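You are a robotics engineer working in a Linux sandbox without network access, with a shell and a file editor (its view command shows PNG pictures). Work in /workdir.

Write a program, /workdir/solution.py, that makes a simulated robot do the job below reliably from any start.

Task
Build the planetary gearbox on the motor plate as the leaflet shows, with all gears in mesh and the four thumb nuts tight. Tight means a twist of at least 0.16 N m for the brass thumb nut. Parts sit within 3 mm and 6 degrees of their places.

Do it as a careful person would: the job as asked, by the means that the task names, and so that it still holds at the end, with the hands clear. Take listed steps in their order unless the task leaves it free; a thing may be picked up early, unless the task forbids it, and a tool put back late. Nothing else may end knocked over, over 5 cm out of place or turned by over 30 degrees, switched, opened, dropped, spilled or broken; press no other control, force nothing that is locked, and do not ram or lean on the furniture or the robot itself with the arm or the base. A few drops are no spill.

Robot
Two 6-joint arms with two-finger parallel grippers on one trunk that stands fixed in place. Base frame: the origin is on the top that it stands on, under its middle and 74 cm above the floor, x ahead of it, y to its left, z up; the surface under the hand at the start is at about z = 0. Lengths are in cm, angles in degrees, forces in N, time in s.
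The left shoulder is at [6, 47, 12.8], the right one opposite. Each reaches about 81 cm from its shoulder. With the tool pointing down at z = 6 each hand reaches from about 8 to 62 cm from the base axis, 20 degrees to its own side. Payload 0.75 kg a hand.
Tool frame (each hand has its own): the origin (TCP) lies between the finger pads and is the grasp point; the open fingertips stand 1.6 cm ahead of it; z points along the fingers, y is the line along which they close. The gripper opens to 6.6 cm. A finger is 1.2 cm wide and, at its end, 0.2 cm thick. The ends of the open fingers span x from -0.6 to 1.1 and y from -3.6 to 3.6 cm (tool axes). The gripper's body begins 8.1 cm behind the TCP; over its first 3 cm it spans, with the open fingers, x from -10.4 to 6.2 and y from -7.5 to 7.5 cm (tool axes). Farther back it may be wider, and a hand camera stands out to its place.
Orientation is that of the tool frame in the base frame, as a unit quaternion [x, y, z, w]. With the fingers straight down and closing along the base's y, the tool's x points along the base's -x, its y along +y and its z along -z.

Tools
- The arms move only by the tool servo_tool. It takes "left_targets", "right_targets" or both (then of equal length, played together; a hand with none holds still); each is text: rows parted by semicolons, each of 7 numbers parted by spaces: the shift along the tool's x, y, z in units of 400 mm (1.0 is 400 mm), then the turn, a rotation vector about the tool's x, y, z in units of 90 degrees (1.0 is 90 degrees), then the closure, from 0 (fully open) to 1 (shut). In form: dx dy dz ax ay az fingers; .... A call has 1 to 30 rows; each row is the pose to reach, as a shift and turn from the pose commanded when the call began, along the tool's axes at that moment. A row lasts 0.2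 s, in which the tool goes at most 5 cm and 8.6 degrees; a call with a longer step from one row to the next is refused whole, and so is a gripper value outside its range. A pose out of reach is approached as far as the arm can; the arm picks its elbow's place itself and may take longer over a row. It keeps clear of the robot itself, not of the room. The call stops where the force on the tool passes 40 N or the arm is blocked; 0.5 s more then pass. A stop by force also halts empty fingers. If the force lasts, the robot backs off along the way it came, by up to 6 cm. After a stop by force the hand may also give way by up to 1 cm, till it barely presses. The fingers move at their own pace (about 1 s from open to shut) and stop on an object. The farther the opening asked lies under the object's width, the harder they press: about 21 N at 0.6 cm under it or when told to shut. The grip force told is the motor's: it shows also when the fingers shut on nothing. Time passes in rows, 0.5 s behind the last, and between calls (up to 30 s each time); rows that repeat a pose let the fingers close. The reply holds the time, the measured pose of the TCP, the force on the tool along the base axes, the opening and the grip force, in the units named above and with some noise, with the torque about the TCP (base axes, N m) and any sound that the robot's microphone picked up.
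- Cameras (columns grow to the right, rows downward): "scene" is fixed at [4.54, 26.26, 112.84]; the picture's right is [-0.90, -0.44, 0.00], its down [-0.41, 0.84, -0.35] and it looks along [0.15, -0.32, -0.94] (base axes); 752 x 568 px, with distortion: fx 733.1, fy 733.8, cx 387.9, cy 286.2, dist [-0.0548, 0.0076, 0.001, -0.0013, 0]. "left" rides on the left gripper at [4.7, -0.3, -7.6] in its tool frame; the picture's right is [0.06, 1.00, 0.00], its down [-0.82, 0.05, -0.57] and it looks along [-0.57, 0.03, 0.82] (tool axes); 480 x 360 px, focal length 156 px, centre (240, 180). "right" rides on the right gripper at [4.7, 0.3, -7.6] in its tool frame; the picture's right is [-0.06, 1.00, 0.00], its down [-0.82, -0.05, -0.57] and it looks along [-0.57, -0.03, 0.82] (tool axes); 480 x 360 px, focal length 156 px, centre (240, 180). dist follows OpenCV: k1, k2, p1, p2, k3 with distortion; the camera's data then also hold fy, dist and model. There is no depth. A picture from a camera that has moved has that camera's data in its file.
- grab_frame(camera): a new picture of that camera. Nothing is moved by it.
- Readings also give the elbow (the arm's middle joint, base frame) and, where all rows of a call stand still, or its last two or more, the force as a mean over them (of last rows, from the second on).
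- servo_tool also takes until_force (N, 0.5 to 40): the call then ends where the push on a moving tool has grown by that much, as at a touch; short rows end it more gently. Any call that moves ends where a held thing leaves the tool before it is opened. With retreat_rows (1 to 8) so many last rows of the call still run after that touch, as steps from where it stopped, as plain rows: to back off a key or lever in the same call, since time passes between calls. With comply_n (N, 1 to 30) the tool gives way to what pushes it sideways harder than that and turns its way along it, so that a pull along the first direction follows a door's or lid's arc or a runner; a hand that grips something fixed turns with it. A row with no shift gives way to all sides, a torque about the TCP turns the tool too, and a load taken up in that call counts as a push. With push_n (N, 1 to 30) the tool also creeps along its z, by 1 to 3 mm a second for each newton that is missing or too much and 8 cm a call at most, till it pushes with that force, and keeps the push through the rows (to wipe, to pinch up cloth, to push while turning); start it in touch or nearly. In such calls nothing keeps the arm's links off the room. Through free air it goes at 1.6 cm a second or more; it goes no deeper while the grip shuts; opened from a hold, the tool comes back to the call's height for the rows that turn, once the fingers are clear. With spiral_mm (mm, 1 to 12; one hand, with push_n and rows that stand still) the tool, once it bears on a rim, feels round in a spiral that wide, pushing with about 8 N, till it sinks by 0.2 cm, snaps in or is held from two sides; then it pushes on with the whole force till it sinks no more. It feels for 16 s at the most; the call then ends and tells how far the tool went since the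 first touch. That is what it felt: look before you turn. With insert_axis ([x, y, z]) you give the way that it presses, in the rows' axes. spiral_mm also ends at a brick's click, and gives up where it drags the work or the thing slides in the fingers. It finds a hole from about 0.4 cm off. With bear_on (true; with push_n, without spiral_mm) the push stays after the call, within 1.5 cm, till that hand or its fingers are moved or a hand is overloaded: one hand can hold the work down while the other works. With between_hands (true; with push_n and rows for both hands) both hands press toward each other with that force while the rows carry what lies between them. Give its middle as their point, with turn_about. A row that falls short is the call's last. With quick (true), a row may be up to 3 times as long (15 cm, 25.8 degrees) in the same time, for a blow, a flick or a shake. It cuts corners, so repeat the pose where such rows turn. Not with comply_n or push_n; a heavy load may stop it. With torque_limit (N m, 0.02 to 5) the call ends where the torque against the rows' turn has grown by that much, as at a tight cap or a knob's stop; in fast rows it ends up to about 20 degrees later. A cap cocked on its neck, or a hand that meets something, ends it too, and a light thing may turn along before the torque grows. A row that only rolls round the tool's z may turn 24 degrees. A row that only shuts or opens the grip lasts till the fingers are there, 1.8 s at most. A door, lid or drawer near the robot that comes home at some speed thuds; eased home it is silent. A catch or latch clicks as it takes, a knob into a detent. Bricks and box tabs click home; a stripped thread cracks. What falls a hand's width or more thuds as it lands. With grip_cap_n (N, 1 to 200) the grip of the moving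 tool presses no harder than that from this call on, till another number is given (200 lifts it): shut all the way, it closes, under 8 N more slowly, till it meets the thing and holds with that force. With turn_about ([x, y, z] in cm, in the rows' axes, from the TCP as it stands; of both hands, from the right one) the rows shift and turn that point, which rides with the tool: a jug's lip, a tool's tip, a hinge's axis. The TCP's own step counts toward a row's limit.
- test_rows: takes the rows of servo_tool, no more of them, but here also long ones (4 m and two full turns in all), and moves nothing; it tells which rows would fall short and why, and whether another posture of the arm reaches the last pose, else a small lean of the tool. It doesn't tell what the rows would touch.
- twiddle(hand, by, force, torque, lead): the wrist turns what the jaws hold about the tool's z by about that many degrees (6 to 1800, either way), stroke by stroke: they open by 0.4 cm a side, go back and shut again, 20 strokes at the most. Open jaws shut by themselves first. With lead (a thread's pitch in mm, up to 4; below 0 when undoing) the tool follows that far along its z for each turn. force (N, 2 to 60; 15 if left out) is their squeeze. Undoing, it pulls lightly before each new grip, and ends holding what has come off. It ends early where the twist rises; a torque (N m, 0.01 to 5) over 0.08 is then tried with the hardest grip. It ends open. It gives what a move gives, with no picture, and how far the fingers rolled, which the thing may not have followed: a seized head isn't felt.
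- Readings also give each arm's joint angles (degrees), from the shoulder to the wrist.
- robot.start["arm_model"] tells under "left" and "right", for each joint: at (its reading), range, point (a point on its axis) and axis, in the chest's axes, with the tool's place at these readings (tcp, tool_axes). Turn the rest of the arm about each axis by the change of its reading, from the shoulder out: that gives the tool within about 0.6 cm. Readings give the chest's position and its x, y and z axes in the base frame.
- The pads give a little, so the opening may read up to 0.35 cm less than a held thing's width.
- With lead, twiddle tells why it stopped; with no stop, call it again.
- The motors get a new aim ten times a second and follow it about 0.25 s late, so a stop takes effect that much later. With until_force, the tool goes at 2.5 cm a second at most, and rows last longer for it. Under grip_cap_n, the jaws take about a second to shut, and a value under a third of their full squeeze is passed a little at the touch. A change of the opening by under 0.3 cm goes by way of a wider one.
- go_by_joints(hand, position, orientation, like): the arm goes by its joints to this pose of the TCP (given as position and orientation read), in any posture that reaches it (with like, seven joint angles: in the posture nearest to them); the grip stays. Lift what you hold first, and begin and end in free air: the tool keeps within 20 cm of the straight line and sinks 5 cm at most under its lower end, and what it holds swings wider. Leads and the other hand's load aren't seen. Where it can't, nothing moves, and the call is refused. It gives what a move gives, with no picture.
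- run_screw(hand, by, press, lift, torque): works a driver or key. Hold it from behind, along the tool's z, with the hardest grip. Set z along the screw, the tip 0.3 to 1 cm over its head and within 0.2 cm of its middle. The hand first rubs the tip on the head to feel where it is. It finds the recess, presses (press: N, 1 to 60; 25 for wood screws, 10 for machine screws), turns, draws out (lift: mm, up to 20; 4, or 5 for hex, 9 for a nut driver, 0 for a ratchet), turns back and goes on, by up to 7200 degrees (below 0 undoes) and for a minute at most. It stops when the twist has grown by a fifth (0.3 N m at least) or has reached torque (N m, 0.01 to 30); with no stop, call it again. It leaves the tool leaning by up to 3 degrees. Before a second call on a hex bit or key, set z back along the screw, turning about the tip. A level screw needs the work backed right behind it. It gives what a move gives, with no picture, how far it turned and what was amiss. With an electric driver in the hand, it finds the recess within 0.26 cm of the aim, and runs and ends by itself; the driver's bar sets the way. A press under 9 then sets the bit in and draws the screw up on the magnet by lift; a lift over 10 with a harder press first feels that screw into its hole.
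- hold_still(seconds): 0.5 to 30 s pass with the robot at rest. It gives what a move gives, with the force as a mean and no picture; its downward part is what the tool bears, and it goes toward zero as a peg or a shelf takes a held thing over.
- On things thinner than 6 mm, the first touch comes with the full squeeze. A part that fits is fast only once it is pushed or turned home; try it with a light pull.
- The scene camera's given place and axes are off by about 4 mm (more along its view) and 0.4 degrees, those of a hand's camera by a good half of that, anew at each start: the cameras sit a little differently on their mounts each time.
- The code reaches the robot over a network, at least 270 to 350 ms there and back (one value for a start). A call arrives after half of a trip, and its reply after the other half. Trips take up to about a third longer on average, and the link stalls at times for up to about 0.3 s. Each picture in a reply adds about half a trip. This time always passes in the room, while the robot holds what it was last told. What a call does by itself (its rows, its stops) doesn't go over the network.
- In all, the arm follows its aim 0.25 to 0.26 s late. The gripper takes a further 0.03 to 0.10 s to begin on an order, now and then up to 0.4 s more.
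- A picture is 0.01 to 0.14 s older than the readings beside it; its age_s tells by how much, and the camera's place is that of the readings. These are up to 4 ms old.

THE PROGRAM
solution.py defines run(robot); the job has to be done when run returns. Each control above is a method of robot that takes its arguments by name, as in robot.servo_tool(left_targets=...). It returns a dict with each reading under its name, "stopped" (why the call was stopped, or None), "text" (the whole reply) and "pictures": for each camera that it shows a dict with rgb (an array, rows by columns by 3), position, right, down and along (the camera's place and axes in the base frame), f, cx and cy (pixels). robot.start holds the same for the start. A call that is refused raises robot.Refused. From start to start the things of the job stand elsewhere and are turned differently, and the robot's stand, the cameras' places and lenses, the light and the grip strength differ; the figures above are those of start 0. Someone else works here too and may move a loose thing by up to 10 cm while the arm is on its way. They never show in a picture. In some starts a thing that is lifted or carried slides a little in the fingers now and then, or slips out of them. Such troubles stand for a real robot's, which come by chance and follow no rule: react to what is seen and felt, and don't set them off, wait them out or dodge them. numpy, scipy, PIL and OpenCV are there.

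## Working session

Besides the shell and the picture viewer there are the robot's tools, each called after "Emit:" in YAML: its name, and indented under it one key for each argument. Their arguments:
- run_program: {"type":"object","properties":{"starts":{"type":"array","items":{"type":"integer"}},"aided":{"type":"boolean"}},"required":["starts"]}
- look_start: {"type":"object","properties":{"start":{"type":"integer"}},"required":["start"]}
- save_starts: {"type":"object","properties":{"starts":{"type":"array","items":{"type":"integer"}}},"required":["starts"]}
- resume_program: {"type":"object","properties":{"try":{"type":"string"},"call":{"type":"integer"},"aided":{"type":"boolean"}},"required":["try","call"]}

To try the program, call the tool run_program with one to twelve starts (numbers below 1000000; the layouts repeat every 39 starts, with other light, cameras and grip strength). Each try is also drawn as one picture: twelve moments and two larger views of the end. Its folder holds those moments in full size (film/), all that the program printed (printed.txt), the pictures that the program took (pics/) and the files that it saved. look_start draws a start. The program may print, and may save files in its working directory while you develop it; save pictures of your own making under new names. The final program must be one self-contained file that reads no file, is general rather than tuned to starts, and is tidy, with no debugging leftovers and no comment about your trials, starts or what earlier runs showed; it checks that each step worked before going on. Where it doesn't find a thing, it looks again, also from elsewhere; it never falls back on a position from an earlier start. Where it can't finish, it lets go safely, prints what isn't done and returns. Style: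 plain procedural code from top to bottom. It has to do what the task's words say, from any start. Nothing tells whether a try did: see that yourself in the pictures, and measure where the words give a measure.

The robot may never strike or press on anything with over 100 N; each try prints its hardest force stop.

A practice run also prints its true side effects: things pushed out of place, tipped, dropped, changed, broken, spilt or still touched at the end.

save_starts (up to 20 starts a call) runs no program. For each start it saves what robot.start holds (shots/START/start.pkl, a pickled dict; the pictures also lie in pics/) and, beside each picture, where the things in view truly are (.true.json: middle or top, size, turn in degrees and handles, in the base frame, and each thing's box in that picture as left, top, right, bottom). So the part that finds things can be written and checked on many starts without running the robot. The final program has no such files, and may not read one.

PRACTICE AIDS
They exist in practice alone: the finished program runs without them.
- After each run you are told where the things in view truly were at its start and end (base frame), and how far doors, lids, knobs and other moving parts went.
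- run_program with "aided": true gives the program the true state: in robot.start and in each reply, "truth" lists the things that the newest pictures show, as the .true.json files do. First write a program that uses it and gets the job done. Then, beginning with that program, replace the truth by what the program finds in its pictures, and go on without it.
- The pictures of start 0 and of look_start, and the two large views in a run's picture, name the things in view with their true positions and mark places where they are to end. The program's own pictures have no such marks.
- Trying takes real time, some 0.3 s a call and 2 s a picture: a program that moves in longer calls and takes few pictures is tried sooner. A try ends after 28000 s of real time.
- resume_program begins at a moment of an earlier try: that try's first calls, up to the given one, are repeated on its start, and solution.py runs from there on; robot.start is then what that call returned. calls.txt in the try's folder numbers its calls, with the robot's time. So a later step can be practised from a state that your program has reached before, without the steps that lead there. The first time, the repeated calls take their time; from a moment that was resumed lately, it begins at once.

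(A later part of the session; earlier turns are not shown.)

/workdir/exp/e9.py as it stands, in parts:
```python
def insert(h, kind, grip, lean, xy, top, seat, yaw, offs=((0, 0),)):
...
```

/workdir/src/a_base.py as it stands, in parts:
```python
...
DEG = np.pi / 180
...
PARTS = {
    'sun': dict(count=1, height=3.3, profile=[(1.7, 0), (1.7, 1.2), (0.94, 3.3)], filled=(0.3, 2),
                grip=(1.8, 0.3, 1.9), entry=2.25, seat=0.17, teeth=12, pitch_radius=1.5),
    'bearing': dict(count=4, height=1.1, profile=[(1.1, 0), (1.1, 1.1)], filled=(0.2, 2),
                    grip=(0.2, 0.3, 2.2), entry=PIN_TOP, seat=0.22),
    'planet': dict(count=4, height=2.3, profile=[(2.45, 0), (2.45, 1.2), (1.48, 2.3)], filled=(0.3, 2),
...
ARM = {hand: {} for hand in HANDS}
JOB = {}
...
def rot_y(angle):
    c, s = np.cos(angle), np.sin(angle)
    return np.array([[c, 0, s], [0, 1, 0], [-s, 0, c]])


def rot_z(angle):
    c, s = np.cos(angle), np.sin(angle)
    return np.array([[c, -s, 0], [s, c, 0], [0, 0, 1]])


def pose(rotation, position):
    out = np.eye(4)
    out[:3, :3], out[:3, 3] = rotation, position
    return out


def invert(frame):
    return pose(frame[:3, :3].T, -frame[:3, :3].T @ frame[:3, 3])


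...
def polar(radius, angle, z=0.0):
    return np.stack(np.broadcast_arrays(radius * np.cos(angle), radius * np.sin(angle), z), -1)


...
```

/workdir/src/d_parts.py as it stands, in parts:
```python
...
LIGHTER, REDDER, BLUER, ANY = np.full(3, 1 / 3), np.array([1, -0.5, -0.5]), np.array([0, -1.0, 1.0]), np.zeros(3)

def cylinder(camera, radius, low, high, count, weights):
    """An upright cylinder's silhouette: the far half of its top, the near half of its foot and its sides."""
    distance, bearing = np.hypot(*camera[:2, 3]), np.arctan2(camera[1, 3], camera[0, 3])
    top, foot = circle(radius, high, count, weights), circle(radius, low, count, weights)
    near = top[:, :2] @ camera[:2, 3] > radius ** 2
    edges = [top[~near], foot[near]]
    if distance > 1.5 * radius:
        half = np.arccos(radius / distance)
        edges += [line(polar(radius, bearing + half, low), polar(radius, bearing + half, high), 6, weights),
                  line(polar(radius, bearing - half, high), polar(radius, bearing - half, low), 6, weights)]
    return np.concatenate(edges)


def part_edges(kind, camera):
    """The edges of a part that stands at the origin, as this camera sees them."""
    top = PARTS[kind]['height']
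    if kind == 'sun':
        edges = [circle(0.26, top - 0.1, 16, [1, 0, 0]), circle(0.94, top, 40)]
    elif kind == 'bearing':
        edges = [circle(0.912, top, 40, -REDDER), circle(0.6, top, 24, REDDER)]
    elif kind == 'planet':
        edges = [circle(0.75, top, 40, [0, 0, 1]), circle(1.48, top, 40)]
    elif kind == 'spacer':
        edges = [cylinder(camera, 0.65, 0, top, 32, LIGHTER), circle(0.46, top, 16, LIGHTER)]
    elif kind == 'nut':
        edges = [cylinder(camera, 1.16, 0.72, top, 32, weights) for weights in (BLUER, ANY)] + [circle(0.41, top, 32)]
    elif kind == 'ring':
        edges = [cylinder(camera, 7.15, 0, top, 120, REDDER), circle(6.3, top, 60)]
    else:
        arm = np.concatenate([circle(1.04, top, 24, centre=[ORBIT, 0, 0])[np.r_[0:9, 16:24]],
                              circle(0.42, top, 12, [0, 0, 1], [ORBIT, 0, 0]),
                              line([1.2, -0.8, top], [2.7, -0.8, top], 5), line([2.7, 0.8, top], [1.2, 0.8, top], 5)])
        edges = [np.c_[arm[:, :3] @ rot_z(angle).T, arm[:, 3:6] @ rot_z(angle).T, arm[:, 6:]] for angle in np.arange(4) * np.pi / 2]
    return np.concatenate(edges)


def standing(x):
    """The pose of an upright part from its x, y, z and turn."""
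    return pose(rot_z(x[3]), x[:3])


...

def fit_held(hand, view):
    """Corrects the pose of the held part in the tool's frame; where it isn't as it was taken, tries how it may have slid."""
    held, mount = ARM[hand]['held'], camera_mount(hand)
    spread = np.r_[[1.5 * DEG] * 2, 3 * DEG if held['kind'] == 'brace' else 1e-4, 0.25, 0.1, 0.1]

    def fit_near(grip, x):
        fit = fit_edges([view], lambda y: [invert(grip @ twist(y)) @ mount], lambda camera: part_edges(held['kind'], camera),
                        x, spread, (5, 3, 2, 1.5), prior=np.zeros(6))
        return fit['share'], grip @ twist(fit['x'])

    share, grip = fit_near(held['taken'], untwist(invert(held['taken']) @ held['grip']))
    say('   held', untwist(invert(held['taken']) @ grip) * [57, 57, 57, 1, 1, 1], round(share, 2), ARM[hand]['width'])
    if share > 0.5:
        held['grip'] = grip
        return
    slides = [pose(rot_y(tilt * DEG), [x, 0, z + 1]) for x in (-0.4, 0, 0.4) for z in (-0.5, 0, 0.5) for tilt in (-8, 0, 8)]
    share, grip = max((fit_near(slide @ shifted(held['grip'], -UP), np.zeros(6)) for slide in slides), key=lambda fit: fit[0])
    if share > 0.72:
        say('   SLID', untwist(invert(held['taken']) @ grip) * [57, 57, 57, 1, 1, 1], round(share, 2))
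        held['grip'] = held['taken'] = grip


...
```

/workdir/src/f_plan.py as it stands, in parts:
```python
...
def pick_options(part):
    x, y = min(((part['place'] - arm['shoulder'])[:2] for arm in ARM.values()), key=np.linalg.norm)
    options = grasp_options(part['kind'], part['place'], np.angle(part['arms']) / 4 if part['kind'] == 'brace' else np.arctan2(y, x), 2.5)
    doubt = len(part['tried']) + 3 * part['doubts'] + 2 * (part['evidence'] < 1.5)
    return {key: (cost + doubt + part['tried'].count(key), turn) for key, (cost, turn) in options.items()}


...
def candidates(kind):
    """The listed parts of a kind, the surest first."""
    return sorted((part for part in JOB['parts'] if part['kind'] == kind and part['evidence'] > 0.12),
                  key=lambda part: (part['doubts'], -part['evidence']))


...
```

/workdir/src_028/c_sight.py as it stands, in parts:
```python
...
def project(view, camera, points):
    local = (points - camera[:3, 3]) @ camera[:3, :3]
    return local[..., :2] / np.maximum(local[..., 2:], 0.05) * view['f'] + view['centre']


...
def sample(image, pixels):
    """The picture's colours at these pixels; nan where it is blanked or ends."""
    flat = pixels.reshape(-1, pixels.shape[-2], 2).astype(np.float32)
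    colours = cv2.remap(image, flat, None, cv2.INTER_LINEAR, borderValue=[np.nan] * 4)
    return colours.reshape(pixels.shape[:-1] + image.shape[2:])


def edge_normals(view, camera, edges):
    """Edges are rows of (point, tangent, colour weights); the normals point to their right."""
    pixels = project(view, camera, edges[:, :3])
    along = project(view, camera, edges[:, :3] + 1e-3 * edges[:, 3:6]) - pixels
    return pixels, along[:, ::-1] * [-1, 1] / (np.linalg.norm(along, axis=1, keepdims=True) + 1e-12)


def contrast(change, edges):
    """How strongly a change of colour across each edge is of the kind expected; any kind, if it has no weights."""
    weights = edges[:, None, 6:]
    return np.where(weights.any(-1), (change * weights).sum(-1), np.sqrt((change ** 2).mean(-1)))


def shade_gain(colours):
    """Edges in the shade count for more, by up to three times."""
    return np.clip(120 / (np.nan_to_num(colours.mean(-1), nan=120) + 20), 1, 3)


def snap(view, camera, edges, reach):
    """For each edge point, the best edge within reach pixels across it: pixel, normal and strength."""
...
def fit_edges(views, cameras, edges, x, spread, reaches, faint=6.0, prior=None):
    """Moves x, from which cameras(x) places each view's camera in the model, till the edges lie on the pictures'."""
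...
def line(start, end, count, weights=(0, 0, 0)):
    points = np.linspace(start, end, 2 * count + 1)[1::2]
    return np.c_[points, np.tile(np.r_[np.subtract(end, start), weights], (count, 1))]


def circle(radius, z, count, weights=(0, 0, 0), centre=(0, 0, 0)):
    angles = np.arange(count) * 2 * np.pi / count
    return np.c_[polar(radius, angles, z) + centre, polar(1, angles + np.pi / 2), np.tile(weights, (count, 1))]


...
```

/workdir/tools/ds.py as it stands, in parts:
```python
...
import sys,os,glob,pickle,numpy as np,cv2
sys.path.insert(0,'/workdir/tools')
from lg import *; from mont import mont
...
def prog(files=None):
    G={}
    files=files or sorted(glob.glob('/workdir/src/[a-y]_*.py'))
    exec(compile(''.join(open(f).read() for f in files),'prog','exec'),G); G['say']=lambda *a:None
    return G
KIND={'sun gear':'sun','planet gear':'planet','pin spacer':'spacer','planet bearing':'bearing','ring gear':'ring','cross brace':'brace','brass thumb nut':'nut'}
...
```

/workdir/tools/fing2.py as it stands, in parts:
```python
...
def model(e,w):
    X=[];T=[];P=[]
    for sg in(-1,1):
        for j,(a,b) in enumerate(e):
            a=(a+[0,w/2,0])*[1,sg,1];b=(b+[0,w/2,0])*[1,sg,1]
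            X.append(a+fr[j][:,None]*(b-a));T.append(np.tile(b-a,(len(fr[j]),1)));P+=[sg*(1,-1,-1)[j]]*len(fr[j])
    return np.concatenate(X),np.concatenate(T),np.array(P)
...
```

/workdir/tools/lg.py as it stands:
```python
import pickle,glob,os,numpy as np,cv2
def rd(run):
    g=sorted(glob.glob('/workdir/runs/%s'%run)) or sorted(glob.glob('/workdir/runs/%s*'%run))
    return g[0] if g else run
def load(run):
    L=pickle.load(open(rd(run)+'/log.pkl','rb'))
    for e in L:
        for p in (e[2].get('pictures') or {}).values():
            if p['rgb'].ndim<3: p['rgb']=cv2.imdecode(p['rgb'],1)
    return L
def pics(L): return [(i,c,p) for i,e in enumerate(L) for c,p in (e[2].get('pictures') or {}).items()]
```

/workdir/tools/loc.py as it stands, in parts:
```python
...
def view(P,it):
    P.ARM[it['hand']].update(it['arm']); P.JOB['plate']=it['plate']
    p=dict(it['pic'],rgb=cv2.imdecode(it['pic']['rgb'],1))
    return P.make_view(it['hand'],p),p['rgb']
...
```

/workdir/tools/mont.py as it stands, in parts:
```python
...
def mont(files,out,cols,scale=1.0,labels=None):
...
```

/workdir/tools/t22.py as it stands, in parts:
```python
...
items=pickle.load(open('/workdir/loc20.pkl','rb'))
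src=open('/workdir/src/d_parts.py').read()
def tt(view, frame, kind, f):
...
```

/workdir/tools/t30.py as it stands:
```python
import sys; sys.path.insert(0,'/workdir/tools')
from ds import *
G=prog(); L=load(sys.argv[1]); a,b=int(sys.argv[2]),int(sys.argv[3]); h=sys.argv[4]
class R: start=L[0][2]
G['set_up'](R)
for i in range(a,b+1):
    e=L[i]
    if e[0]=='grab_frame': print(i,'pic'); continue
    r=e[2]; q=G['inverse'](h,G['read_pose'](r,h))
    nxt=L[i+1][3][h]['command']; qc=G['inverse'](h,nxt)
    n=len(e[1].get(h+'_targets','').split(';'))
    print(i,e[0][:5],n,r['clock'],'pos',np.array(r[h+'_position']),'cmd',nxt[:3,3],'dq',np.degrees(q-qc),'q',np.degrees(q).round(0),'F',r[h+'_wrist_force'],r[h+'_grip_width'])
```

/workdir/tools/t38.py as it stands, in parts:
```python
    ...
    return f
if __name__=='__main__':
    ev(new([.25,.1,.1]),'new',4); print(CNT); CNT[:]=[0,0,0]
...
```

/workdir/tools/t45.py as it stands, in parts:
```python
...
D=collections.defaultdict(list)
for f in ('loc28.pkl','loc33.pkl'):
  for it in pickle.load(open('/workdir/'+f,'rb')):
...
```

```bash
cd /workdir && cp -r src src_033 && python - <<'EOF'
import re
p='src/d_parts.py'; s=open(p).read()
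old=s[s.index('def cylinder('):s.index('def part_edges(')]
new='''def cylinder(camera, radius, low, high, count, weights):
    """The silhouette of a cylinder round the z axis: a half of each rim and its two sides."""
    distance, bearing, edges = np.hypot(*camera[:2, 3]), np.arctan2(camera[1, 3], camera[0, 3]), []
    for z, end in ((high, 1), (low, -1)):
        rim, over = circle(radius, z, count, weights), np.sign(camera[2, 3] - z)
        rim[:, 3:6] *= over
        edges.append(rim[(rim[:, :2] @ camera[:2, 3] > radius ** 2) != (over == end)])
    if distance > 1.5 * radius:
        half, count = np.arccos(radius / distance), int(np.clip((high - low) * 6, 6, 12))
        edges += [line(polar(radius, bearing + half, low), polar(radius, bearing + half, high), count, weights),
                  line(polar(radius, bearing - half, high), polar(radius, bearing - half, low), count, weights)]
    return np.concatenate(edges)


'''
s=s.replace(old,new)
old=s[s.index('def standing('):s.index('def fit_held(')]
new='''def outline_edges(kind, camera):
    """The silhouette and the bore of a small part at the origin, as a camera on any side of it sees them."""
    part, edges = PARTS[kind], []
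    discs = [(min(one[0], other[0]), one[1], other[1]) for one, other in zip(part['profile'], part['profile'][1:])]
    for disc in discs:
        outline = cylinder(camera, disc[0] - 0.02, *disc[1:], int(disc[0] * 40), BLUER if kind == 'nut' else LIGHTER)
        rays = camera[:3, 3] - outline[:, :3]
        sight = outline[:, None, :3] + np.linspace(-3, 3, 61)[:, None] * (rays / np.linalg.norm(rays, axis=1, keepdims=True))[:, None]
        clear = np.ones(len(outline), bool)
        for radius, low, high in set(discs) - {disc}:
            clear &= ~((np.hypot(sight[..., 0], sight[..., 1]) < radius) & (sight[..., 2] > low) & (sight[..., 2] < high)).any(1)
        edges.append(outline[clear])
    for z, end in ((part['height'], 1), (0, -1)):
        if kind == 'nut' and (camera[2, 3] - z) * end > 0.25 * np.hypot(*camera[:2, 3]):
            edges.append(circle(0.41, z, 20, LIGHTER * end))
    return np.concatenate(edges)


def standing(x):
    """The pose of an upright part from its x, y, z and turn."""
    return pose(rot_z(x[3]), x[:3])


def resting(kind, x, tilt):
    """The pose of a part that rests with its middle over x, y on the height z, and its top tilted toward its turn."""
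    lowest = min(z * np.cos(tilt) - radius * abs(np.sin(tilt)) for radius, z in PARTS[kind]['profile'])
    return standing(x) @ pose(rot_y(tilt), [-np.sin(tilt) * PARTS[kind]['height'] / 2, 0, -lowest])


def edge_scores(view, frame, edges, shifts):
    """How well a part's edges lie on the picture's, for each of these shifts of its pose."""
    camera = invert(frame) @ view['camera']
    normals = edge_normals(view, camera, edges)[1][:, None]
    pixels = project(view, camera, edges[:, None, :3] + shifts @ frame[:3, :3])
    right, left = (sample(view['image'], pixels + side * normals) for side in (0.8, -0.8))
    return np.nan_to_num(np.tanh(contrast(right - left, edges) * shade_gain((right + left) / 2) / 40)).mean(0)


def best_match(view, kind, place, reach, turns, tilt=0, model=part_edges):
    """Slides and turns a part's edges over the picture round this place; gives where they fit best."""
    span, best = np.arange(-reach, reach + 1e-6, 0.08), (-1, place)
    shifts = np.stack(np.meshgrid(span, span, [0]), -1).reshape(-1, 3)
    for turn in turns:
        frame = resting(kind, place + [0, 0, 0, turn], tilt)
        scores = edge_scores(view, frame, model(kind, invert(frame) @ view['camera'])[::2], shifts)
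        best = max(best, (scores.max(), place + np.r_[shifts[scores.argmax()], turn]), key=lambda one: one[0])
    return best[1]


def fit_part(view, kind, place, prior, spread, reaches=(3, 2, 1.5), tilt=0, model=part_edges):
    spread = np.r_[spread, 0.2 if kind == 'brace' or abs(np.sin(tilt)) > 0.1 else 1e-4]
    return fit_edges([view], lambda x: [invert(resting(kind, x, tilt)) @ view['camera']], lambda camera: model(kind, camera),
                     place, spread, reaches, prior=prior)


'''
s=s.replace(old,new); open(p,'w').write(s)
EOF
cat > tools/t46.py <<'EOF'
import sys; sys.path.insert(0,'/workdir/tools')
from ds import *; import loc,types,time
G=prog(); P=types.SimpleNamespace(**G); DEG=np.pi/180
RESTS={'nut':(0,61,90,180),'spacer':(0,90)}
def rests(v,kind,place):
    out=[]
    for t in RESTS[kind]:
        turns=[0] if t%180==0 else np.arange(0,360 if kind=='nut' else 180,20)*DEG
        x=P.best_match(v,kind,place,0.8,turns,t*DEG,P.outline_edges)
        f=P.fit_part(v,kind,x,np.r_[place[:3],x[3]],[1,1,0.1],tilt=t*DEG,model=P.outline_edges)
        fr=P.resting(kind,f['x'],t*DEG)
        sc=P.edge_scores(v,fr,P.outline_edges(kind,P.invert(fr)@v['camera']),np.zeros((1,3)))[0]
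        out.append((t,f['share'],sc,f['x']))
    return out
if __name__=='__main__':
  R=[]
  for f in ('loc28.pkl','loc33.pkl'):
    for it in pickle.load(open('/workdir/'+f,'rb')):
      if it['what']=='locate' and it['kind'] in RESTS and it['n']==0:
        v,rgb=loc.view(P,it); t=time.time()
        r=rests(v,it['kind'],np.r_[it['nums'][:2],0,0])
        R.append((it['kind'],f[3:5]+'_'+it['run'][-2:],it['call'],it['nums'][4],r))
  pickle.dump(R,open('/workdir/rests.pkl','wb'))
  for kind in RESTS:
    S=[(r[4][0][1]+r[4][0][2]-max(o[1]+o[2] for o in r[4][1:]),r) for r in R if r[0]==kind]
    S.sort(key=lambda s:s[0]); print(kind,len(S),np.percentile([s[0] for s in S],[10,25,50,75]))
    for d,r in S[:26 if kind=='nut' else 10]: print('%.2f'%d,r[1],r[2],r[3],' | '.join('%d: %.2f %.2f'%o[:3] for o in r[4]))
EOF
time python tools/t46.py
```

```text
nut 144 [-0.3   0.16  0.26  0.35]
-0.83 33_87 611 0.65 0: 0.35 0.22 | 61: 0.86 0.54 | 90: 0.45 0.31 | 180: 0.54 0.25
-0.82 33_87 596 0.61 0: 0.36 0.24 | 61: 0.88 0.55 | 90: 0.51 0.37 | 180: 0.54 0.28
-0.71 33_87 601 0.62 0: 0.44 0.24 | 61: 0.85 0.54 | 90: 0.53 0.34 | 180: 0.55 0.27
-0.68 33_87 606 0.58 0: 0.45 0.22 | 61: 0.83 0.52 | 90: 0.37 0.30 | 180: 0.56 0.27
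-0.67 33_87 616 0.6 0: 0.49 0.24 | 61: 0.86 0.54 | 90: 0.53 0.36 | 180: 0.49 0.27
-0.61 33_87 716 0.44 0: 0.38 0.24 | 61: 0.30 0.27 | 90: 0.85 0.38 | 180: 0.42 0.27
-0.59 33_87 666 0.67 0: 0.60 0.30 | 61: 0.92 0.57 | 90: 0.45 0.29 | 180: 0.53 0.28
-0.52 33_57 554 0.45 0: 0.53 0.30 | 61: 0.86 0.49 | 90: 0.59 0.34 | 180: 0.59 0.24
-0.48 33_57 610 0.43 0: 0.57 0.29 | 61: 0.84 0.50 | 90: 0.47 0.33 | 180: 0.56 0.25
-0.44 33_57 513 0.41 0: 0.61 0.29 | 61: 0.86 0.49 | 90: 0.47 0.32 | 180: 0.55 0.26
-0.37 33_57 722 0.38 0: 0.36 0.24 | 61: 0.57 0.40 | 90: 0.37 0.26 | 180: 0.25 0.22
-0.32 33_57 704 0.5 0: 0.35 0.27 | 61: 0.54 0.40 | 90: 0.45 0.25 | 180: 0.31 0.22
-0.31 33_57 713 0.47 0: 0.39 0.26 | 61: 0.57 0.38 | 90: 0.47 0.23 | 180: 0.28 0.22
-0.30 33_87 481 0.49 0: 0.39 0.18 | 61: 0.60 0.27 | 90: 0.44 0.25 | 180: 0.36 0.19
-0.30 33_57 695 0.46 0: 0.38 0.26 | 61: 0.53 0.40 | 90: 0.49 0.24 | 180: 0.29 0.21
-0.30 33_57 683 0.55 0: 0.41 0.27 | 61: 0.57 0.41 | 90: 0.35 0.26 | 180: 0.62 0.19
-0.28 33_87 624 0.43 0: 0.29 0.21 | 61: 0.48 0.29 | 90: 0.39 0.22 | 180: 0.26 0.19
-0.23 33_87 673 0.47 0: 0.24 0.23 | 61: 0.29 0.24 | 90: 0.44 0.26 | 180: 0.21 0.21
-0.20 28_42 546 0.59 0: 0.21 0.03 | 61: 0.26 0.18 | 90: 0.22 0.11 | 180: 0.19 0.02
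-0.08 28_56 562 0.16 0: 0.04 0.01 | 61: 0.05 0.03 | 90: 0.09 0.03 | 180: 0.06 0.03
-0.07 33_73 580 0.63 0: 0.41 0.20 | 61: 0.43 0.21 | 90: 0.37 0.23 | 180: 0.45 0.23
-0.02 28_55 594 0.66 0: 0.29 0.06 | 61: 0.23 0.15 | 90: 0.16 0.08 | 180: 0.29 0.04
-0.02 33_94 639 0.71 0: 0.56 0.55 | 61: 0.47 0.38 | 90: 0.49 0.41 | 180: 0.61 0.52
0.01 28_46 581 0.98 0: 1.00 0.79 | 61: 0.50 0.45 | 90: 0.39 0.43 | 180: 1.00 0.78
0.07 28_57 425 0.77 0: 0.70 0.32 | 61: 0.40 0.20 | 90: 0.41 0.25 | 180: 0.65 0.30
0.07 28_57 481 0.71 0: 0.59 0.39 | 61: 0.34 0.26 | 90: 0.45 0.23 | 180: 0.57 0.34
spacer 106 [0.52 0.77 0.87 0.94]
-0.76 28_53 370 0.4 0: 0.38 0.32 | 90: 0.72 0.73
-0.45 33_73 350 0.68 0: 0.68 0.51 | 90: 0.88 0.76
-0.41 28_53 329 0.38 0: 0.48 0.37 | 90: 0.68 0.59
-0.39 28_53 452 0.38 0: 0.54 0.44 | 90: 0.73 0.64
-0.34 33_73 334 0.57 0: 0.62 0.59 | 90: 0.81 0.73
-0.24 33_73 339 0.47 0: 0.66 0.66 | 90: 0.84 0.72
-0.09 28_53 411 0.43 0: 0.56 0.48 | 90: 0.64 0.49
0.17 33_57 344 0.77 0: 0.58 0.61 | 90: 0.67 0.35
0.35 33_66 333 0.87 0: 1.00 0.97 | 90: 0.68 0.94
0.40 33_81 340 0.83 0: 0.98 0.87 | 90: 0.62 0.83
real	0m39.588s
user	0m38.641s
sys	0m0.920s
```

```bash
cd /workdir && cat > tools/t47.py <<'EOF'
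import sys; sys.path.insert(0,'/workdir/tools')
from t46 import *
I={f[3:5]:pickle.load(open('/workdir/'+f,'rb')) for f in ('loc28.pkl','loc33.pkl')}
ims=[];lab=[]
for a in sys.argv[1:]:
    b,run,call,t=a.split(':')
    it=[i for i in I[b] if i['run'].endswith('start'+run) and i['call']==int(call) and i['what']=='locate'][0]
    v,rgb=loc.view(P,it); r=[o for o in rests(v,it['kind'],np.r_[it['nums'][:2],0,0]) if o[0]==int(t)][0]
    fr=P.resting(it['kind'],r[3],r[0]*DEG); cam=P.invert(fr)@v['camera']; E=P.outline_edges(it['kind'],cam)
    px=P.project(v,cam,E[:,:3]); c=px.mean(0).round().astype(int); Rr=32; N=300
    tg,n,st=P.snap(v,cam,E,1.5); hit=(st>6)&(abs(((tg-px)*n).sum(1))<.8)
    crop=cv2.getRectSubPix(rgb,(2*Rr+1,2*Rr+1),(float(c[0]),float(c[1])))[...,::-1]; S=N/(2*Rr+1)
    crop=cv2.resize(crop,(N,N),interpolation=cv2.INTER_CUBIC).copy()
    for p,h in zip(px,hit): cv2.circle(crop,tuple(((p-c+Rr+.5)*S-.5).round().astype(int)),1,(0,255,0) if h else (255,0,255),-1)
    ims.append(crop); lab.append('%s %.2f %.2f'%(a,r[1],r[2]))
mont(ims,'/workdir/view/a.png',5,1,lab)
EOF
rm -f view/a.png; python tools/t47.py 33:73:580:180 33:73:580:0 28:42:546:0 28:55:594:0 33:94:639:0 28:46:581:0 28:57:425:0 33:57:722:61 33:87:481:61 33:87:673:90 28:53:370:90 28:53:329:90 33:73:350:0 33:57:344:0 33:87:624:61
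```

```text
(no output)
```

View /workdir/view/a.png

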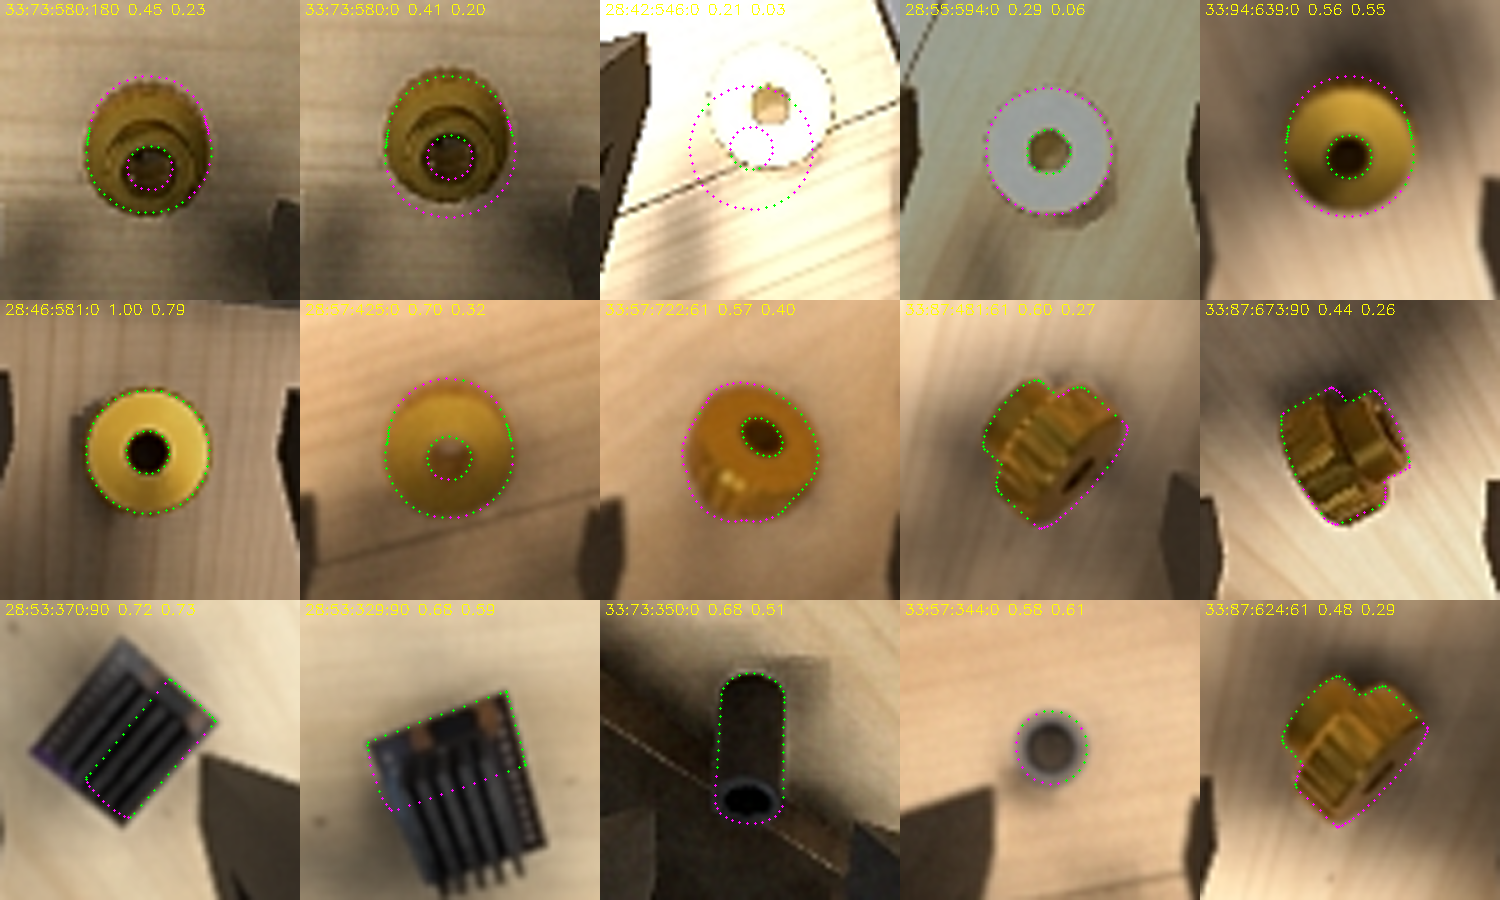

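```bash
cd /workdir && cat > tools/t48.py <<'EOF'
import sys; sys.path.insert(0,'/workdir/tools')
from t46 import *
def lab(it):
    r=it['run'][-2:]; c=it['call']; b=it['b']
    if b=='33' and r=='87':
        if 475<=c<=481 or 596<=c<=668: return 61
        if c>=673: return 90
    if b=='33' and r=='73' and 580<=c<=584: return 180
    if b=='33' and r=='57' and c>=513 and abs(it['nums'][0]-35.7)<2 : return 61
    return 0
IT=[]
for f in ('loc28.pkl','loc33.pkl'):
    for it in pickle.load(open('/workdir/'+f,'rb')):
        it['b']=f[3:5]
        if it['what']=='locate' and it['kind']=='nut' and it['nums'][4]>0.3: IT.append(it)
W=np.array(eval(sys.argv[1])); G['BLUER']=W
S=[]
for it in IT:
    v,rgb=loc.view(P,it); r=rests(v,'nut',np.r_[it['nums'][:2],0,0]); t=lab(it)
    good=[o for o in r if o[0]==t][0]
    S.append((good[1]+good[2]-max(o[1]+o[2] for o in r if o[0]!=t),t,it['b']+'_'+it['run'][-2:],it['call'],it['nums'][4],r))
for t in (0,61,90,180):
    s=sorted([x for x in S if x[1]==t],key=lambda x:x[0]); print(t,len(s),np.percentile([x[0] for x in s],[0,5,25,50]),'share',np.percentile([[o[1] for o in x[5] if o[0]==t][0] for x in s],[0,5,25,50]))
    for x in s[:7 if t==0 else 3]: print('   %.2f'%x[0],x[2],x[3],x[4],' | '.join('%d: %.2f %.2f'%o[:3] for o in x[5]))
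EOF
(python tools/t48.py "[0,0,1.]" > /tmp/a.txt &  python tools/t48.py "[0,-.5,1.]" > /tmp/b.txt; wait); cat /tmp/a.txt; echo; cat /tmp/b.txt
```

```text
0 296 [-0.53 -0.04  0.28  0.4 ] share [0.1  0.51 0.7  0.79]
   -0.53 33_57 610 0.43 0: 0.51 0.37 | 61: 0.84 0.57 | 90: 0.58 0.42 | 180: 0.56 0.33
   -0.47 28_42 552 0.67 0: 0.19 0.03 | 61: 0.33 0.22 | 90: 0.41 0.28 | 180: 0.24 0.04
   -0.47 33_57 554 0.45 0: 0.51 0.40 | 61: 0.79 0.59 | 90: 0.44 0.41 | 180: 0.61 0.33
   -0.46 28_42 546 0.59 0: 0.28 0.08 | 61: 0.36 0.25 | 90: 0.54 0.28 | 180: 0.21 0.08
   -0.46 33_57 685 0.57 0: 0.39 0.34 | 61: 0.64 0.55 | 90: 0.49 0.38 | 180: 0.36 0.27
   -0.44 28_42 550 0.67 0: 0.25 0.02 | 61: 0.31 0.20 | 90: 0.43 0.28 | 180: 0.16 -0.00
   -0.44 33_57 513 0.41 0: 0.50 0.38 | 61: 0.77 0.54 | 90: 0.58 0.42 | 180: 0.64 0.35
61 19 [-0.1   0.05  0.22  0.37] share [0.57 0.64 0.72 0.78]
   -0.10 33_87 624 0.43 0: 0.40 0.23 | 61: 0.57 0.45 | 90: 0.68 0.43 | 180: 0.54 0.30
   0.06 33_87 475 0.38 0: 0.52 0.26 | 61: 0.69 0.40 | 90: 0.65 0.38 | 180: 0.51 0.23
   0.12 33_87 481 0.49 0: 0.38 0.33 | 61: 0.86 0.63 | 90: 0.77 0.61 | 180: 0.30 0.30
90 2 [0.12 0.15 0.23 0.34] share [0.75 0.75 0.78 0.82]
   0.12 33_87 673 0.47 0: 0.49 0.48 | 61: 0.78 0.73 | 90: 0.89 0.74 | 180: 0.51 0.48
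   0.56 33_87 716 0.44 0: 0.38 0.30 | 61: 0.40 0.41 | 90: 0.75 0.62 | 180: 0.38 0.36
180 3 [-0.05  0.01  0.24  0.54] share [0.75 0.75 0.76 0.76]
   -0.05 33_73 580 0.63 0: 0.85 0.67 | 61: 0.51 0.57 | 90: 0.51 0.54 | 180: 0.76 0.70
   0.54 33_73 584 0.66 0: 0.36 0.36 | 61: 0.42 0.39 | 90: 0.49 0.44 | 180: 0.75 0.72
   0.69 33_73 582 0.67 0: 0.46 0.37 | 61: 0.42 0.40 | 90: 0.39 0.41 | 180: 0.79 0.73

0 296 [-0.46  0.16  0.36  0.44] share [0.09 0.64 0.78 0.86]
   -0.46 33_57 554 0.45 0: 0.61 0.35 | 61: 0.88 0.54 | 90: 0.48 0.38 | 180: 0.59 0.29
   -0.45 33_57 610 0.43 0: 0.61 0.33 | 61: 0.86 0.54 | 90: 0.47 0.37 | 180: 0.56 0.30
   -0.43 33_57 685 0.57 0: 0.50 0.33 | 61: 0.72 0.54 | 90: 0.54 0.35 | 180: 0.45 0.25
   -0.42 33_57 513 0.41 0: 0.56 0.33 | 61: 0.80 0.52 | 90: 0.47 0.37 | 180: 0.60 0.30
   -0.39 33_57 683 0.55 0: 0.64 0.45 | 61: 0.84 0.64 | 90: 0.44 0.43 | 180: 0.66 0.37
   -0.37 28_42 552 0.67 0: 0.09 0.01 | 61: 0.28 0.16 | 90: 0.28 0.18 | 180: 0.16 0.03
   -0.34 28_42 546 0.59 0: 0.26 0.05 | 61: 0.38 0.22 | 90: 0.43 0.23 | 180: 0.22 0.03
61 19 [0.1  0.17 0.41 0.46] share [0.69 0.73 0.81 0.84]
   0.10 33_87 481 0.49 0: 0.38 0.24 | 61: 0.84 0.49 | 90: 0.75 0.47 | 180: 0.29 0.28
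   0.17 33_87 624 0.43 0: 0.33 0.22 | 61: 0.69 0.39 | 90: 0.58 0.34 | 180: 0.37 0.23
   0.19 33_87 475 0.38 0: 0.36 0.22 | 61: 0.73 0.41 | 90: 0.61 0.34 | 180: 0.48 0.22
90 2 [0.01 0.04 0.16 0.31] share [0.84 0.84 0.85 0.86]
   0.01 33_87 673 0.47 0: 0.45 0.40 | 61: 0.86 0.65 | 90: 0.88 0.64 | 180: 0.44 0.34
   0.61 33_87 716 0.44 0: 0.38 0.22 | 61: 0.43 0.33 | 90: 0.84 0.53 | 180: 0.38 0.28
180 3 [0.22 0.25 0.4  0.58] share [0.76 0.76 0.77 0.78]
   0.22 33_73 580 0.63 0: 0.62 0.47 | 61: 0.54 0.41 | 90: 0.50 0.42 | 180: 0.76 0.55
   0.58 33_73 584 0.66 0: 0.36 0.34 | 61: 0.39 0.30 | 90: 0.46 0.34 | 180: 0.78 0.60
   0.73 33_73 582 0.67 0: 0.35 0.34 | 61: 0.36 0.29 | 90: 0.38 0.32 | 180: 0.81 0.61
```

```bash
cd /workdir && python - <<'EOF'
import glob,re,collections,numpy as np
np.set_printoptions(precision=2,suppress=True,linewidth=200)
SEAT={'sun':.17,'bearing':.22,'planet':.22,'ring':0,'spacer':1.32,'brace':3.9,'nut':4.92}
D=collections.defaultdict(list);S=collections.defaultdict(list)
for d in sorted(glob.glob('runs/033_*'))+sorted(glob.glob('runs/028_*')):
    for l in open(d+'/trace.txt'):
        w=l.split()
        if len(w)<2: continue
        if w[1]=='MOVE': k=w[2]
        n=[float(x) for x in re.findall(r'-?\d+\.?\d*(?:e-?\d+)?',l[5:].split('TRUE')[0])]
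        tz=float(l.split(' z ')[-1])-5.75-SEAT[k] if 'TRUE' in l and w[1]!='MOVE' and w[1] in('down','seated') else np.nan
        if w[1]=='down' and '033' in d: D[k].append((n[2]-SEAT[k],tz,d[-2:],w[0]))
        if w[1]=='seated': S[k].append((n[2],n[3],tz,d[-2:],w[0]))
for k,v in D.items():
    a=np.array([x[:2] for x in v]); ok=~(a[:,1]>.15)
    print('down',k,len(v),'seated ones',np.percentile(a[ok,0],[0,25,50,75,95,100]),'not',a[~ok].round(2).tolist()[:6])
for k,v in S.items():
    a=np.array([x[:3] for x in v]); ok=~(a[:,2]>.15)
    print('seen',k,len(v),'gap',np.percentile(a[ok,0],[0,25,50,75,95,100]),'share',np.percentile(a[ok,1],[0,5,25,50]),'not',a[~ok].round(2).tolist()[:5])
print([x for x in S['ring']][:16]); print([x for x in S['bearing'] if x[1]<.6])
EOF
awk '$1>=556 && $1<=576' runs/033_start57/trace.txt | cut -c1-230 | head -8;  python tools/t30.py 033_start57 560 566 left | cut -c1-200
```

```text
down sun 12 seated ones [-0.15 -0.09 -0.06 -0.02  0.1   0.21] not [[-0.01, 0.18]]
down bearing 50 seated ones [-0.26 -0.15 -0.13 -0.08 -0.02  0.14] not [[0.0, 0.23], [0.11, 0.23]]
down planet 48 seated ones [-0.1  -0.04 -0.01  0.05  0.1   0.15] not []
down ring 23 seated ones [-0.2  -0.1  -0.01  0.34  0.39  0.39] not [[0.62, 0.35], [0.55, 0.55]]
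down spacer 51 seated ones [-0.26 -0.15 -0.11 -0.08 -0.02  0.09] not [[0.07, 0.23], [0.0, 0.23], [0.1, 0.33], [0.06, 0.23], [0.2, 0.33], [0.06, 0.23]]
down brace 12 seated ones [-0.06 -0.    0.01  0.06  0.09  0.1 ] not []
seen sun 24 gap [-0.11 -0.05  0.01  0.07  0.15  0.16] share [0.66 0.71 0.77 0.83] not []
seen bearing 98 gap [-0.1   0.01  0.09  0.12  0.22  0.36] share [0.19 0.83 0.88 0.91] not []
seen planet 97 gap [-0.2   0.01  0.09  0.18  0.38  0.47] share [0.35 0.59 0.68 0.71] not []
seen ring 27 gap [-0.05 -0.01  0.01  0.02  0.29  0.37] share [0.42 0.44 0.73 0.78] not []
seen spacer 102 gap [-0.29 -0.12 -0.06  0.03  0.23  0.68] share [0.25 0.3  0.33 0.38] not [[-0.3, 0.27, 0.83]]
seen brace 23 gap [-0.08 -0.02  0.    0.03  0.09  0.1 ] share [0.57 0.61 0.64 0.66] not []
seen nut 87 gap [-0.38  0.07  0.1   0.17  0.24  0.3 ] share [0.41 0.63 0.74 0.79] not []
[(0.02, 0.78, 0.04999999999999982, '53', '261'), (-0.01, 0.77, 0.04999999999999982, '57', '282'), (0.03, 0.78, 0.04999999999999982, '64', '261'), (-0.02, 0.72, 0.04999999999999982, '66', '273'), (-0.01, 0.79, 0.04999999999999982, '68', '244'), (0.03, 0.83, 0.04999999999999982, '71', '322'), (0.01, 0.84, 0.04999999999999982, '73', '277'), (0.02, 0.79, 0.04999999999999982, '79', '265'), (0.01, 0.79, 0.04999999999999982, '81', '283'), (0.11, 0.95, 0.04999999999999982, '83', '297'), (-0.0, 0.89, 0.04999999999999982, '87', '251'), (0.37, 0.47, -0.15000000000000036, '94', '284'), (0.3, 0.43, -0.15000000000000036, '94', '299'), (0.27, 0.42, -0.15000000000000036, '94', '314'), (-0.0, 0.78, 0.04999999999999982, '94', '340'), (-0.02, 0.75, 0.04999999999999982, '40', '269')]
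[(0.01, 0.42, 0.03, '94', '134'), (-0.08, 0.19, 0.03, '94', '146'), (-0.02, 0.56, 0.03, '94', '158')]
 556    look round 0 1
 558    look round 100 1
 561    look round -100 1
 561 t 1119.2
 561 MOVE nut [19.34 49.88] left (30, 0) [39. 39.  0.] 9.1 TRUE [18.4, 50.1] yaw 9.0 tilt 0 z 0.0
 563    locate [19.29 50.    0.02] 237.2 0.71 120 120 by [-0.06  0.12  0.02]
 564 !! servo_tool None {'left hand out of reach, approached as far as the arm can': "row 3 (row 3: the arm would meet the robot's body; short by 0.3 cm and 0.0 degrees)"}
 565 !! servo_tool None {'left hand out of reach, approached as far as the arm can': "row 1 (row 1: the arm would meet the robot's body; short by 1.3 cm and 1.0 degrees)"}
560 servo 8 1119.2 pos [13.84 15.02 24.81] cmd [13.85 14.83 25.32] dq [ 0.08  0.28  0.7  -0.02  0.06 -0.33] q [-74.  -3.  90.  -4.  97. 100.] F [-0.6, 0.4, -1.0] 6.59
561 pic
562 servo 20 1125.4 pos [20.31 51.95  6.52] cmd [20.35 51.95  6.53] dq [-0.13 -0.08  0.07  0.15 -0.06 -0.05] q [ 34.  -8. 139. -12.  79. 160.] F [1.0, -0.9, 1.8] 3.7
563 pic
564 servo 6 1127.5 pos [19.74 51.06  4.56] cmd [19.99 51.22  4.75] dq [0.   0.59 0.3  0.   0.05 0.  ] q [ 33.  -6. 143. -12.  73. 160.] F [0.3, 0.1, 1.7] 3.7
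565 servo 3 1128.6 pos [19.72 51.03  4.54] cmd [19.97 51.19  4.73] dq [-0.    0.59  0.3  -0.    0.05  0.  ] q [ 33.  -6. 143. -12.  73. 160.] F [-0.4, 0.5, 0.9] 3.7
566 servo 9 1129.8 pos [19.7  51.02  4.53] cmd [19.95 51.18  4.72] dq [0.   0.59 0.3  0.   0.05 0.  ] q [ 33.  -6. 143. -12.  73. 160.] F [0.0, 1.1, 1.2] 3.7
```

```bash
cd /workdir && grep -E "MOVE nut" runs/033_start57/trace.txt | cut -c1-140; cat > tools/opt.py <<'EOF'
import sys; sys.path.insert(0,'/workdir/tools')
from ds import *
import types
G=prog(sorted(glob.glob('/workdir/'+(sys.argv[4] if len(sys.argv)>4 else 'src')+'/[a-y]_*.py'))); P=types.SimpleNamespace(**G)
run,call,kind=sys.argv[1:4]
arm,job=pickle.load(open('/workdir/runs/%s/state_%s.pkl'%(run,call),'rb'))
P.JOB.update(job,room=np.load('/workdir/runs/%s/room.npz'%run)['room'].astype(np.float32))
for h in P.HANDS: P.ARM[h].update(arm[h])
for p in P.candidates(kind):
    p.setdefault('tilt',0)
    print(p['place'],round(p['evidence'],2),p['doubts'],p['tried'])
    o=P.pick_options(p)
    for k,v in sorted(o.items(),key=lambda kv:kv[1][0])[:6]: print('   ',k,round(v[0],2),round(np.degrees(v[1])))
print(P.ARM['left']['errors'][:6]/P.DEG,P.ARM['left']['shoulder'],P.JOB['placers'])
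EOF
python tools/opt.py 033_start57 561 nut
```

```text
 378 MOVE nut [13.51 12.32] left (0, 0) 0 0.1 TRUE [12.8, 12.4] yaw 58.0 tilt 0 z 0.0
 398 MOVE nut [27.23 37.76] left (0, 0) 0 0.1 TRUE [13.3, 14.3] yaw 53.0 tilt 54 z -0.7
 453 MOVE nut [44.11 14.74] left (0, 0) 3 0.2 TRUE [13.3, 14.3] yaw 53.0 tilt 54 z -0.7
 510 MOVE nut [13.87 14.38] left (0, 0) 1 2.1 TRUE [13.3, 14.3] yaw 53.0 tilt 54 z -0.7
 552 MOVE nut [13.93 14.25] left (0, 0) 1 5.1 TRUE [13.3, 14.3] yaw 53.0 tilt 54 z -0.7
 561 MOVE nut [19.34 49.88] left (30, 0) [39. 39.  0.] 9.1 TRUE [18.4, 50.1] yaw 9.0 tilt 0 z 0.0
 608 MOVE nut [13.9  14.28] left (0, 0) 1 10.1 TRUE [13.3, 14.3] yaw 53.0 tilt 54 z -0.7
 617 MOVE nut [19.29 50.  ] left (30, 0) [39. 39.  0.] 11.2 TRUE [18.4, 50.1] yaw 9.0 tilt 0 z 0.0
 632 MOVE nut [19.23 49.99] left (30, 0) [39. 39.  0.] 13.5 TRUE [18.4, 50.1] yaw 9.0 tilt 0 z 0.0
 681 MOVE nut [13.92 14.26] left (-10, 0) [36. 21.  0.] 14.8 TRUE [13.3, 14.3] yaw 53.0 tilt 54 z -0.7
 693 MOVE nut [35.97 20.89] left (0, 0) 1 0.1 TRUE [35.7, 21.3] yaw 94.0 tilt 58 z -0.6
 702 MOVE nut [36.35 21.26] left (0, 0) 1 5.1 TRUE [35.7, 21.3] yaw 94.0 tilt 58 z -0.6
 711 MOVE nut [36.34 21.25] left (0, 0) 1 10.1 TRUE [35.7, 21.3] yaw 94.0 tilt 58 z -0.6
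 720 MOVE nut [36.33 21.25] left (0, 0) 1 15.1 TRUE [35.7, 21.3] yaw 94.0 tilt 58 z -0.6
 729 MOVE nut [19.31 49.95] left (30, 0) [39. 39.  0.] 15.2 TRUE [18.4, 50.1] yaw 9.0 tilt 0 z 0.0
 744 MOVE nut [19.23 49.98] left (30, 0) [39. 39.  0.] 17.5 TRUE [18.4, 50.1] yaw 9.0 tilt 0 z 0.0
 760 MOVE nut [19.22 49.95] left (30, 0) [39. 39.  0.] 19.6 TRUE [18.4, 50.1] yaw 9.0 tilt 0 z 0.0
[19.34 49.88  0.  ] 1.77 0 []
    ('left', (30, 0)) 5.71 237
    ('left', (-30, 0)) 11.74 42
    ('left', (40, 0)) 13.55 237
    ('left', (-20, 0)) 19.79 42
    ('left', (20, 0)) 23.37 222
    ('left', (-10, 0)) 24.15 12
[13.91 14.28  0.  ] 1.68 2 [('left', (0, 0)), ('left', (0, 0))]
    ('left', (-10, 0)) 8.08 -76
    ('left', (10, 0)) 8.08 -76
    ('left', (-20, 0)) 8.33 -76
    ('left', (20, 0)) 8.33 -76
    ('right', (20, 0)) 8.33 89
    ('right', (10, 0)) 8.33 89
[-0.24 -0.03 -0.27 -0.09 -1.89  2.44] [ 5.99 47.   12.81] ['left', 'right']
```

```bash
cd /workdir && rm -f view/a.png; python - <<'EOF'
import sys; sys.path.insert(0,'/workdir/tools')
from ds import *
L=load('033_start57')
sc=[p['rgb'] for i,c,p in pics(L) if c=='scene'][1][...,::-1]
room=np.load('/workdir/runs/033_start57/room.npz')['room'].astype(np.float32)
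h=(room<0).sum(0)
im=cv2.applyColorMap(np.uint8(h*11),cv2.COLORMAP_JET)[::-1,::-1]
im=cv2.resize(im,None,fx=2,fy=2,interpolation=cv2.INTER_NEAREST)
cv2.circle(im,(int((100-50)*4),int((90-19.3)*4)),5,(255,255,255),1)
cv2.circle(im,(int((100-47)*4),int((90-6)*4)),45,(255,255,255),1)
mont([sc,im,L[563][2]['pictures']['left']['rgb'][...,::-1]],'/workdir/view/a.png',2)
for t in L[0][2]['truth']:
    if t['name'] not in KIND: print(t['name'],t['centre'],t['size'])
EOF
```

```text
(no output)
```

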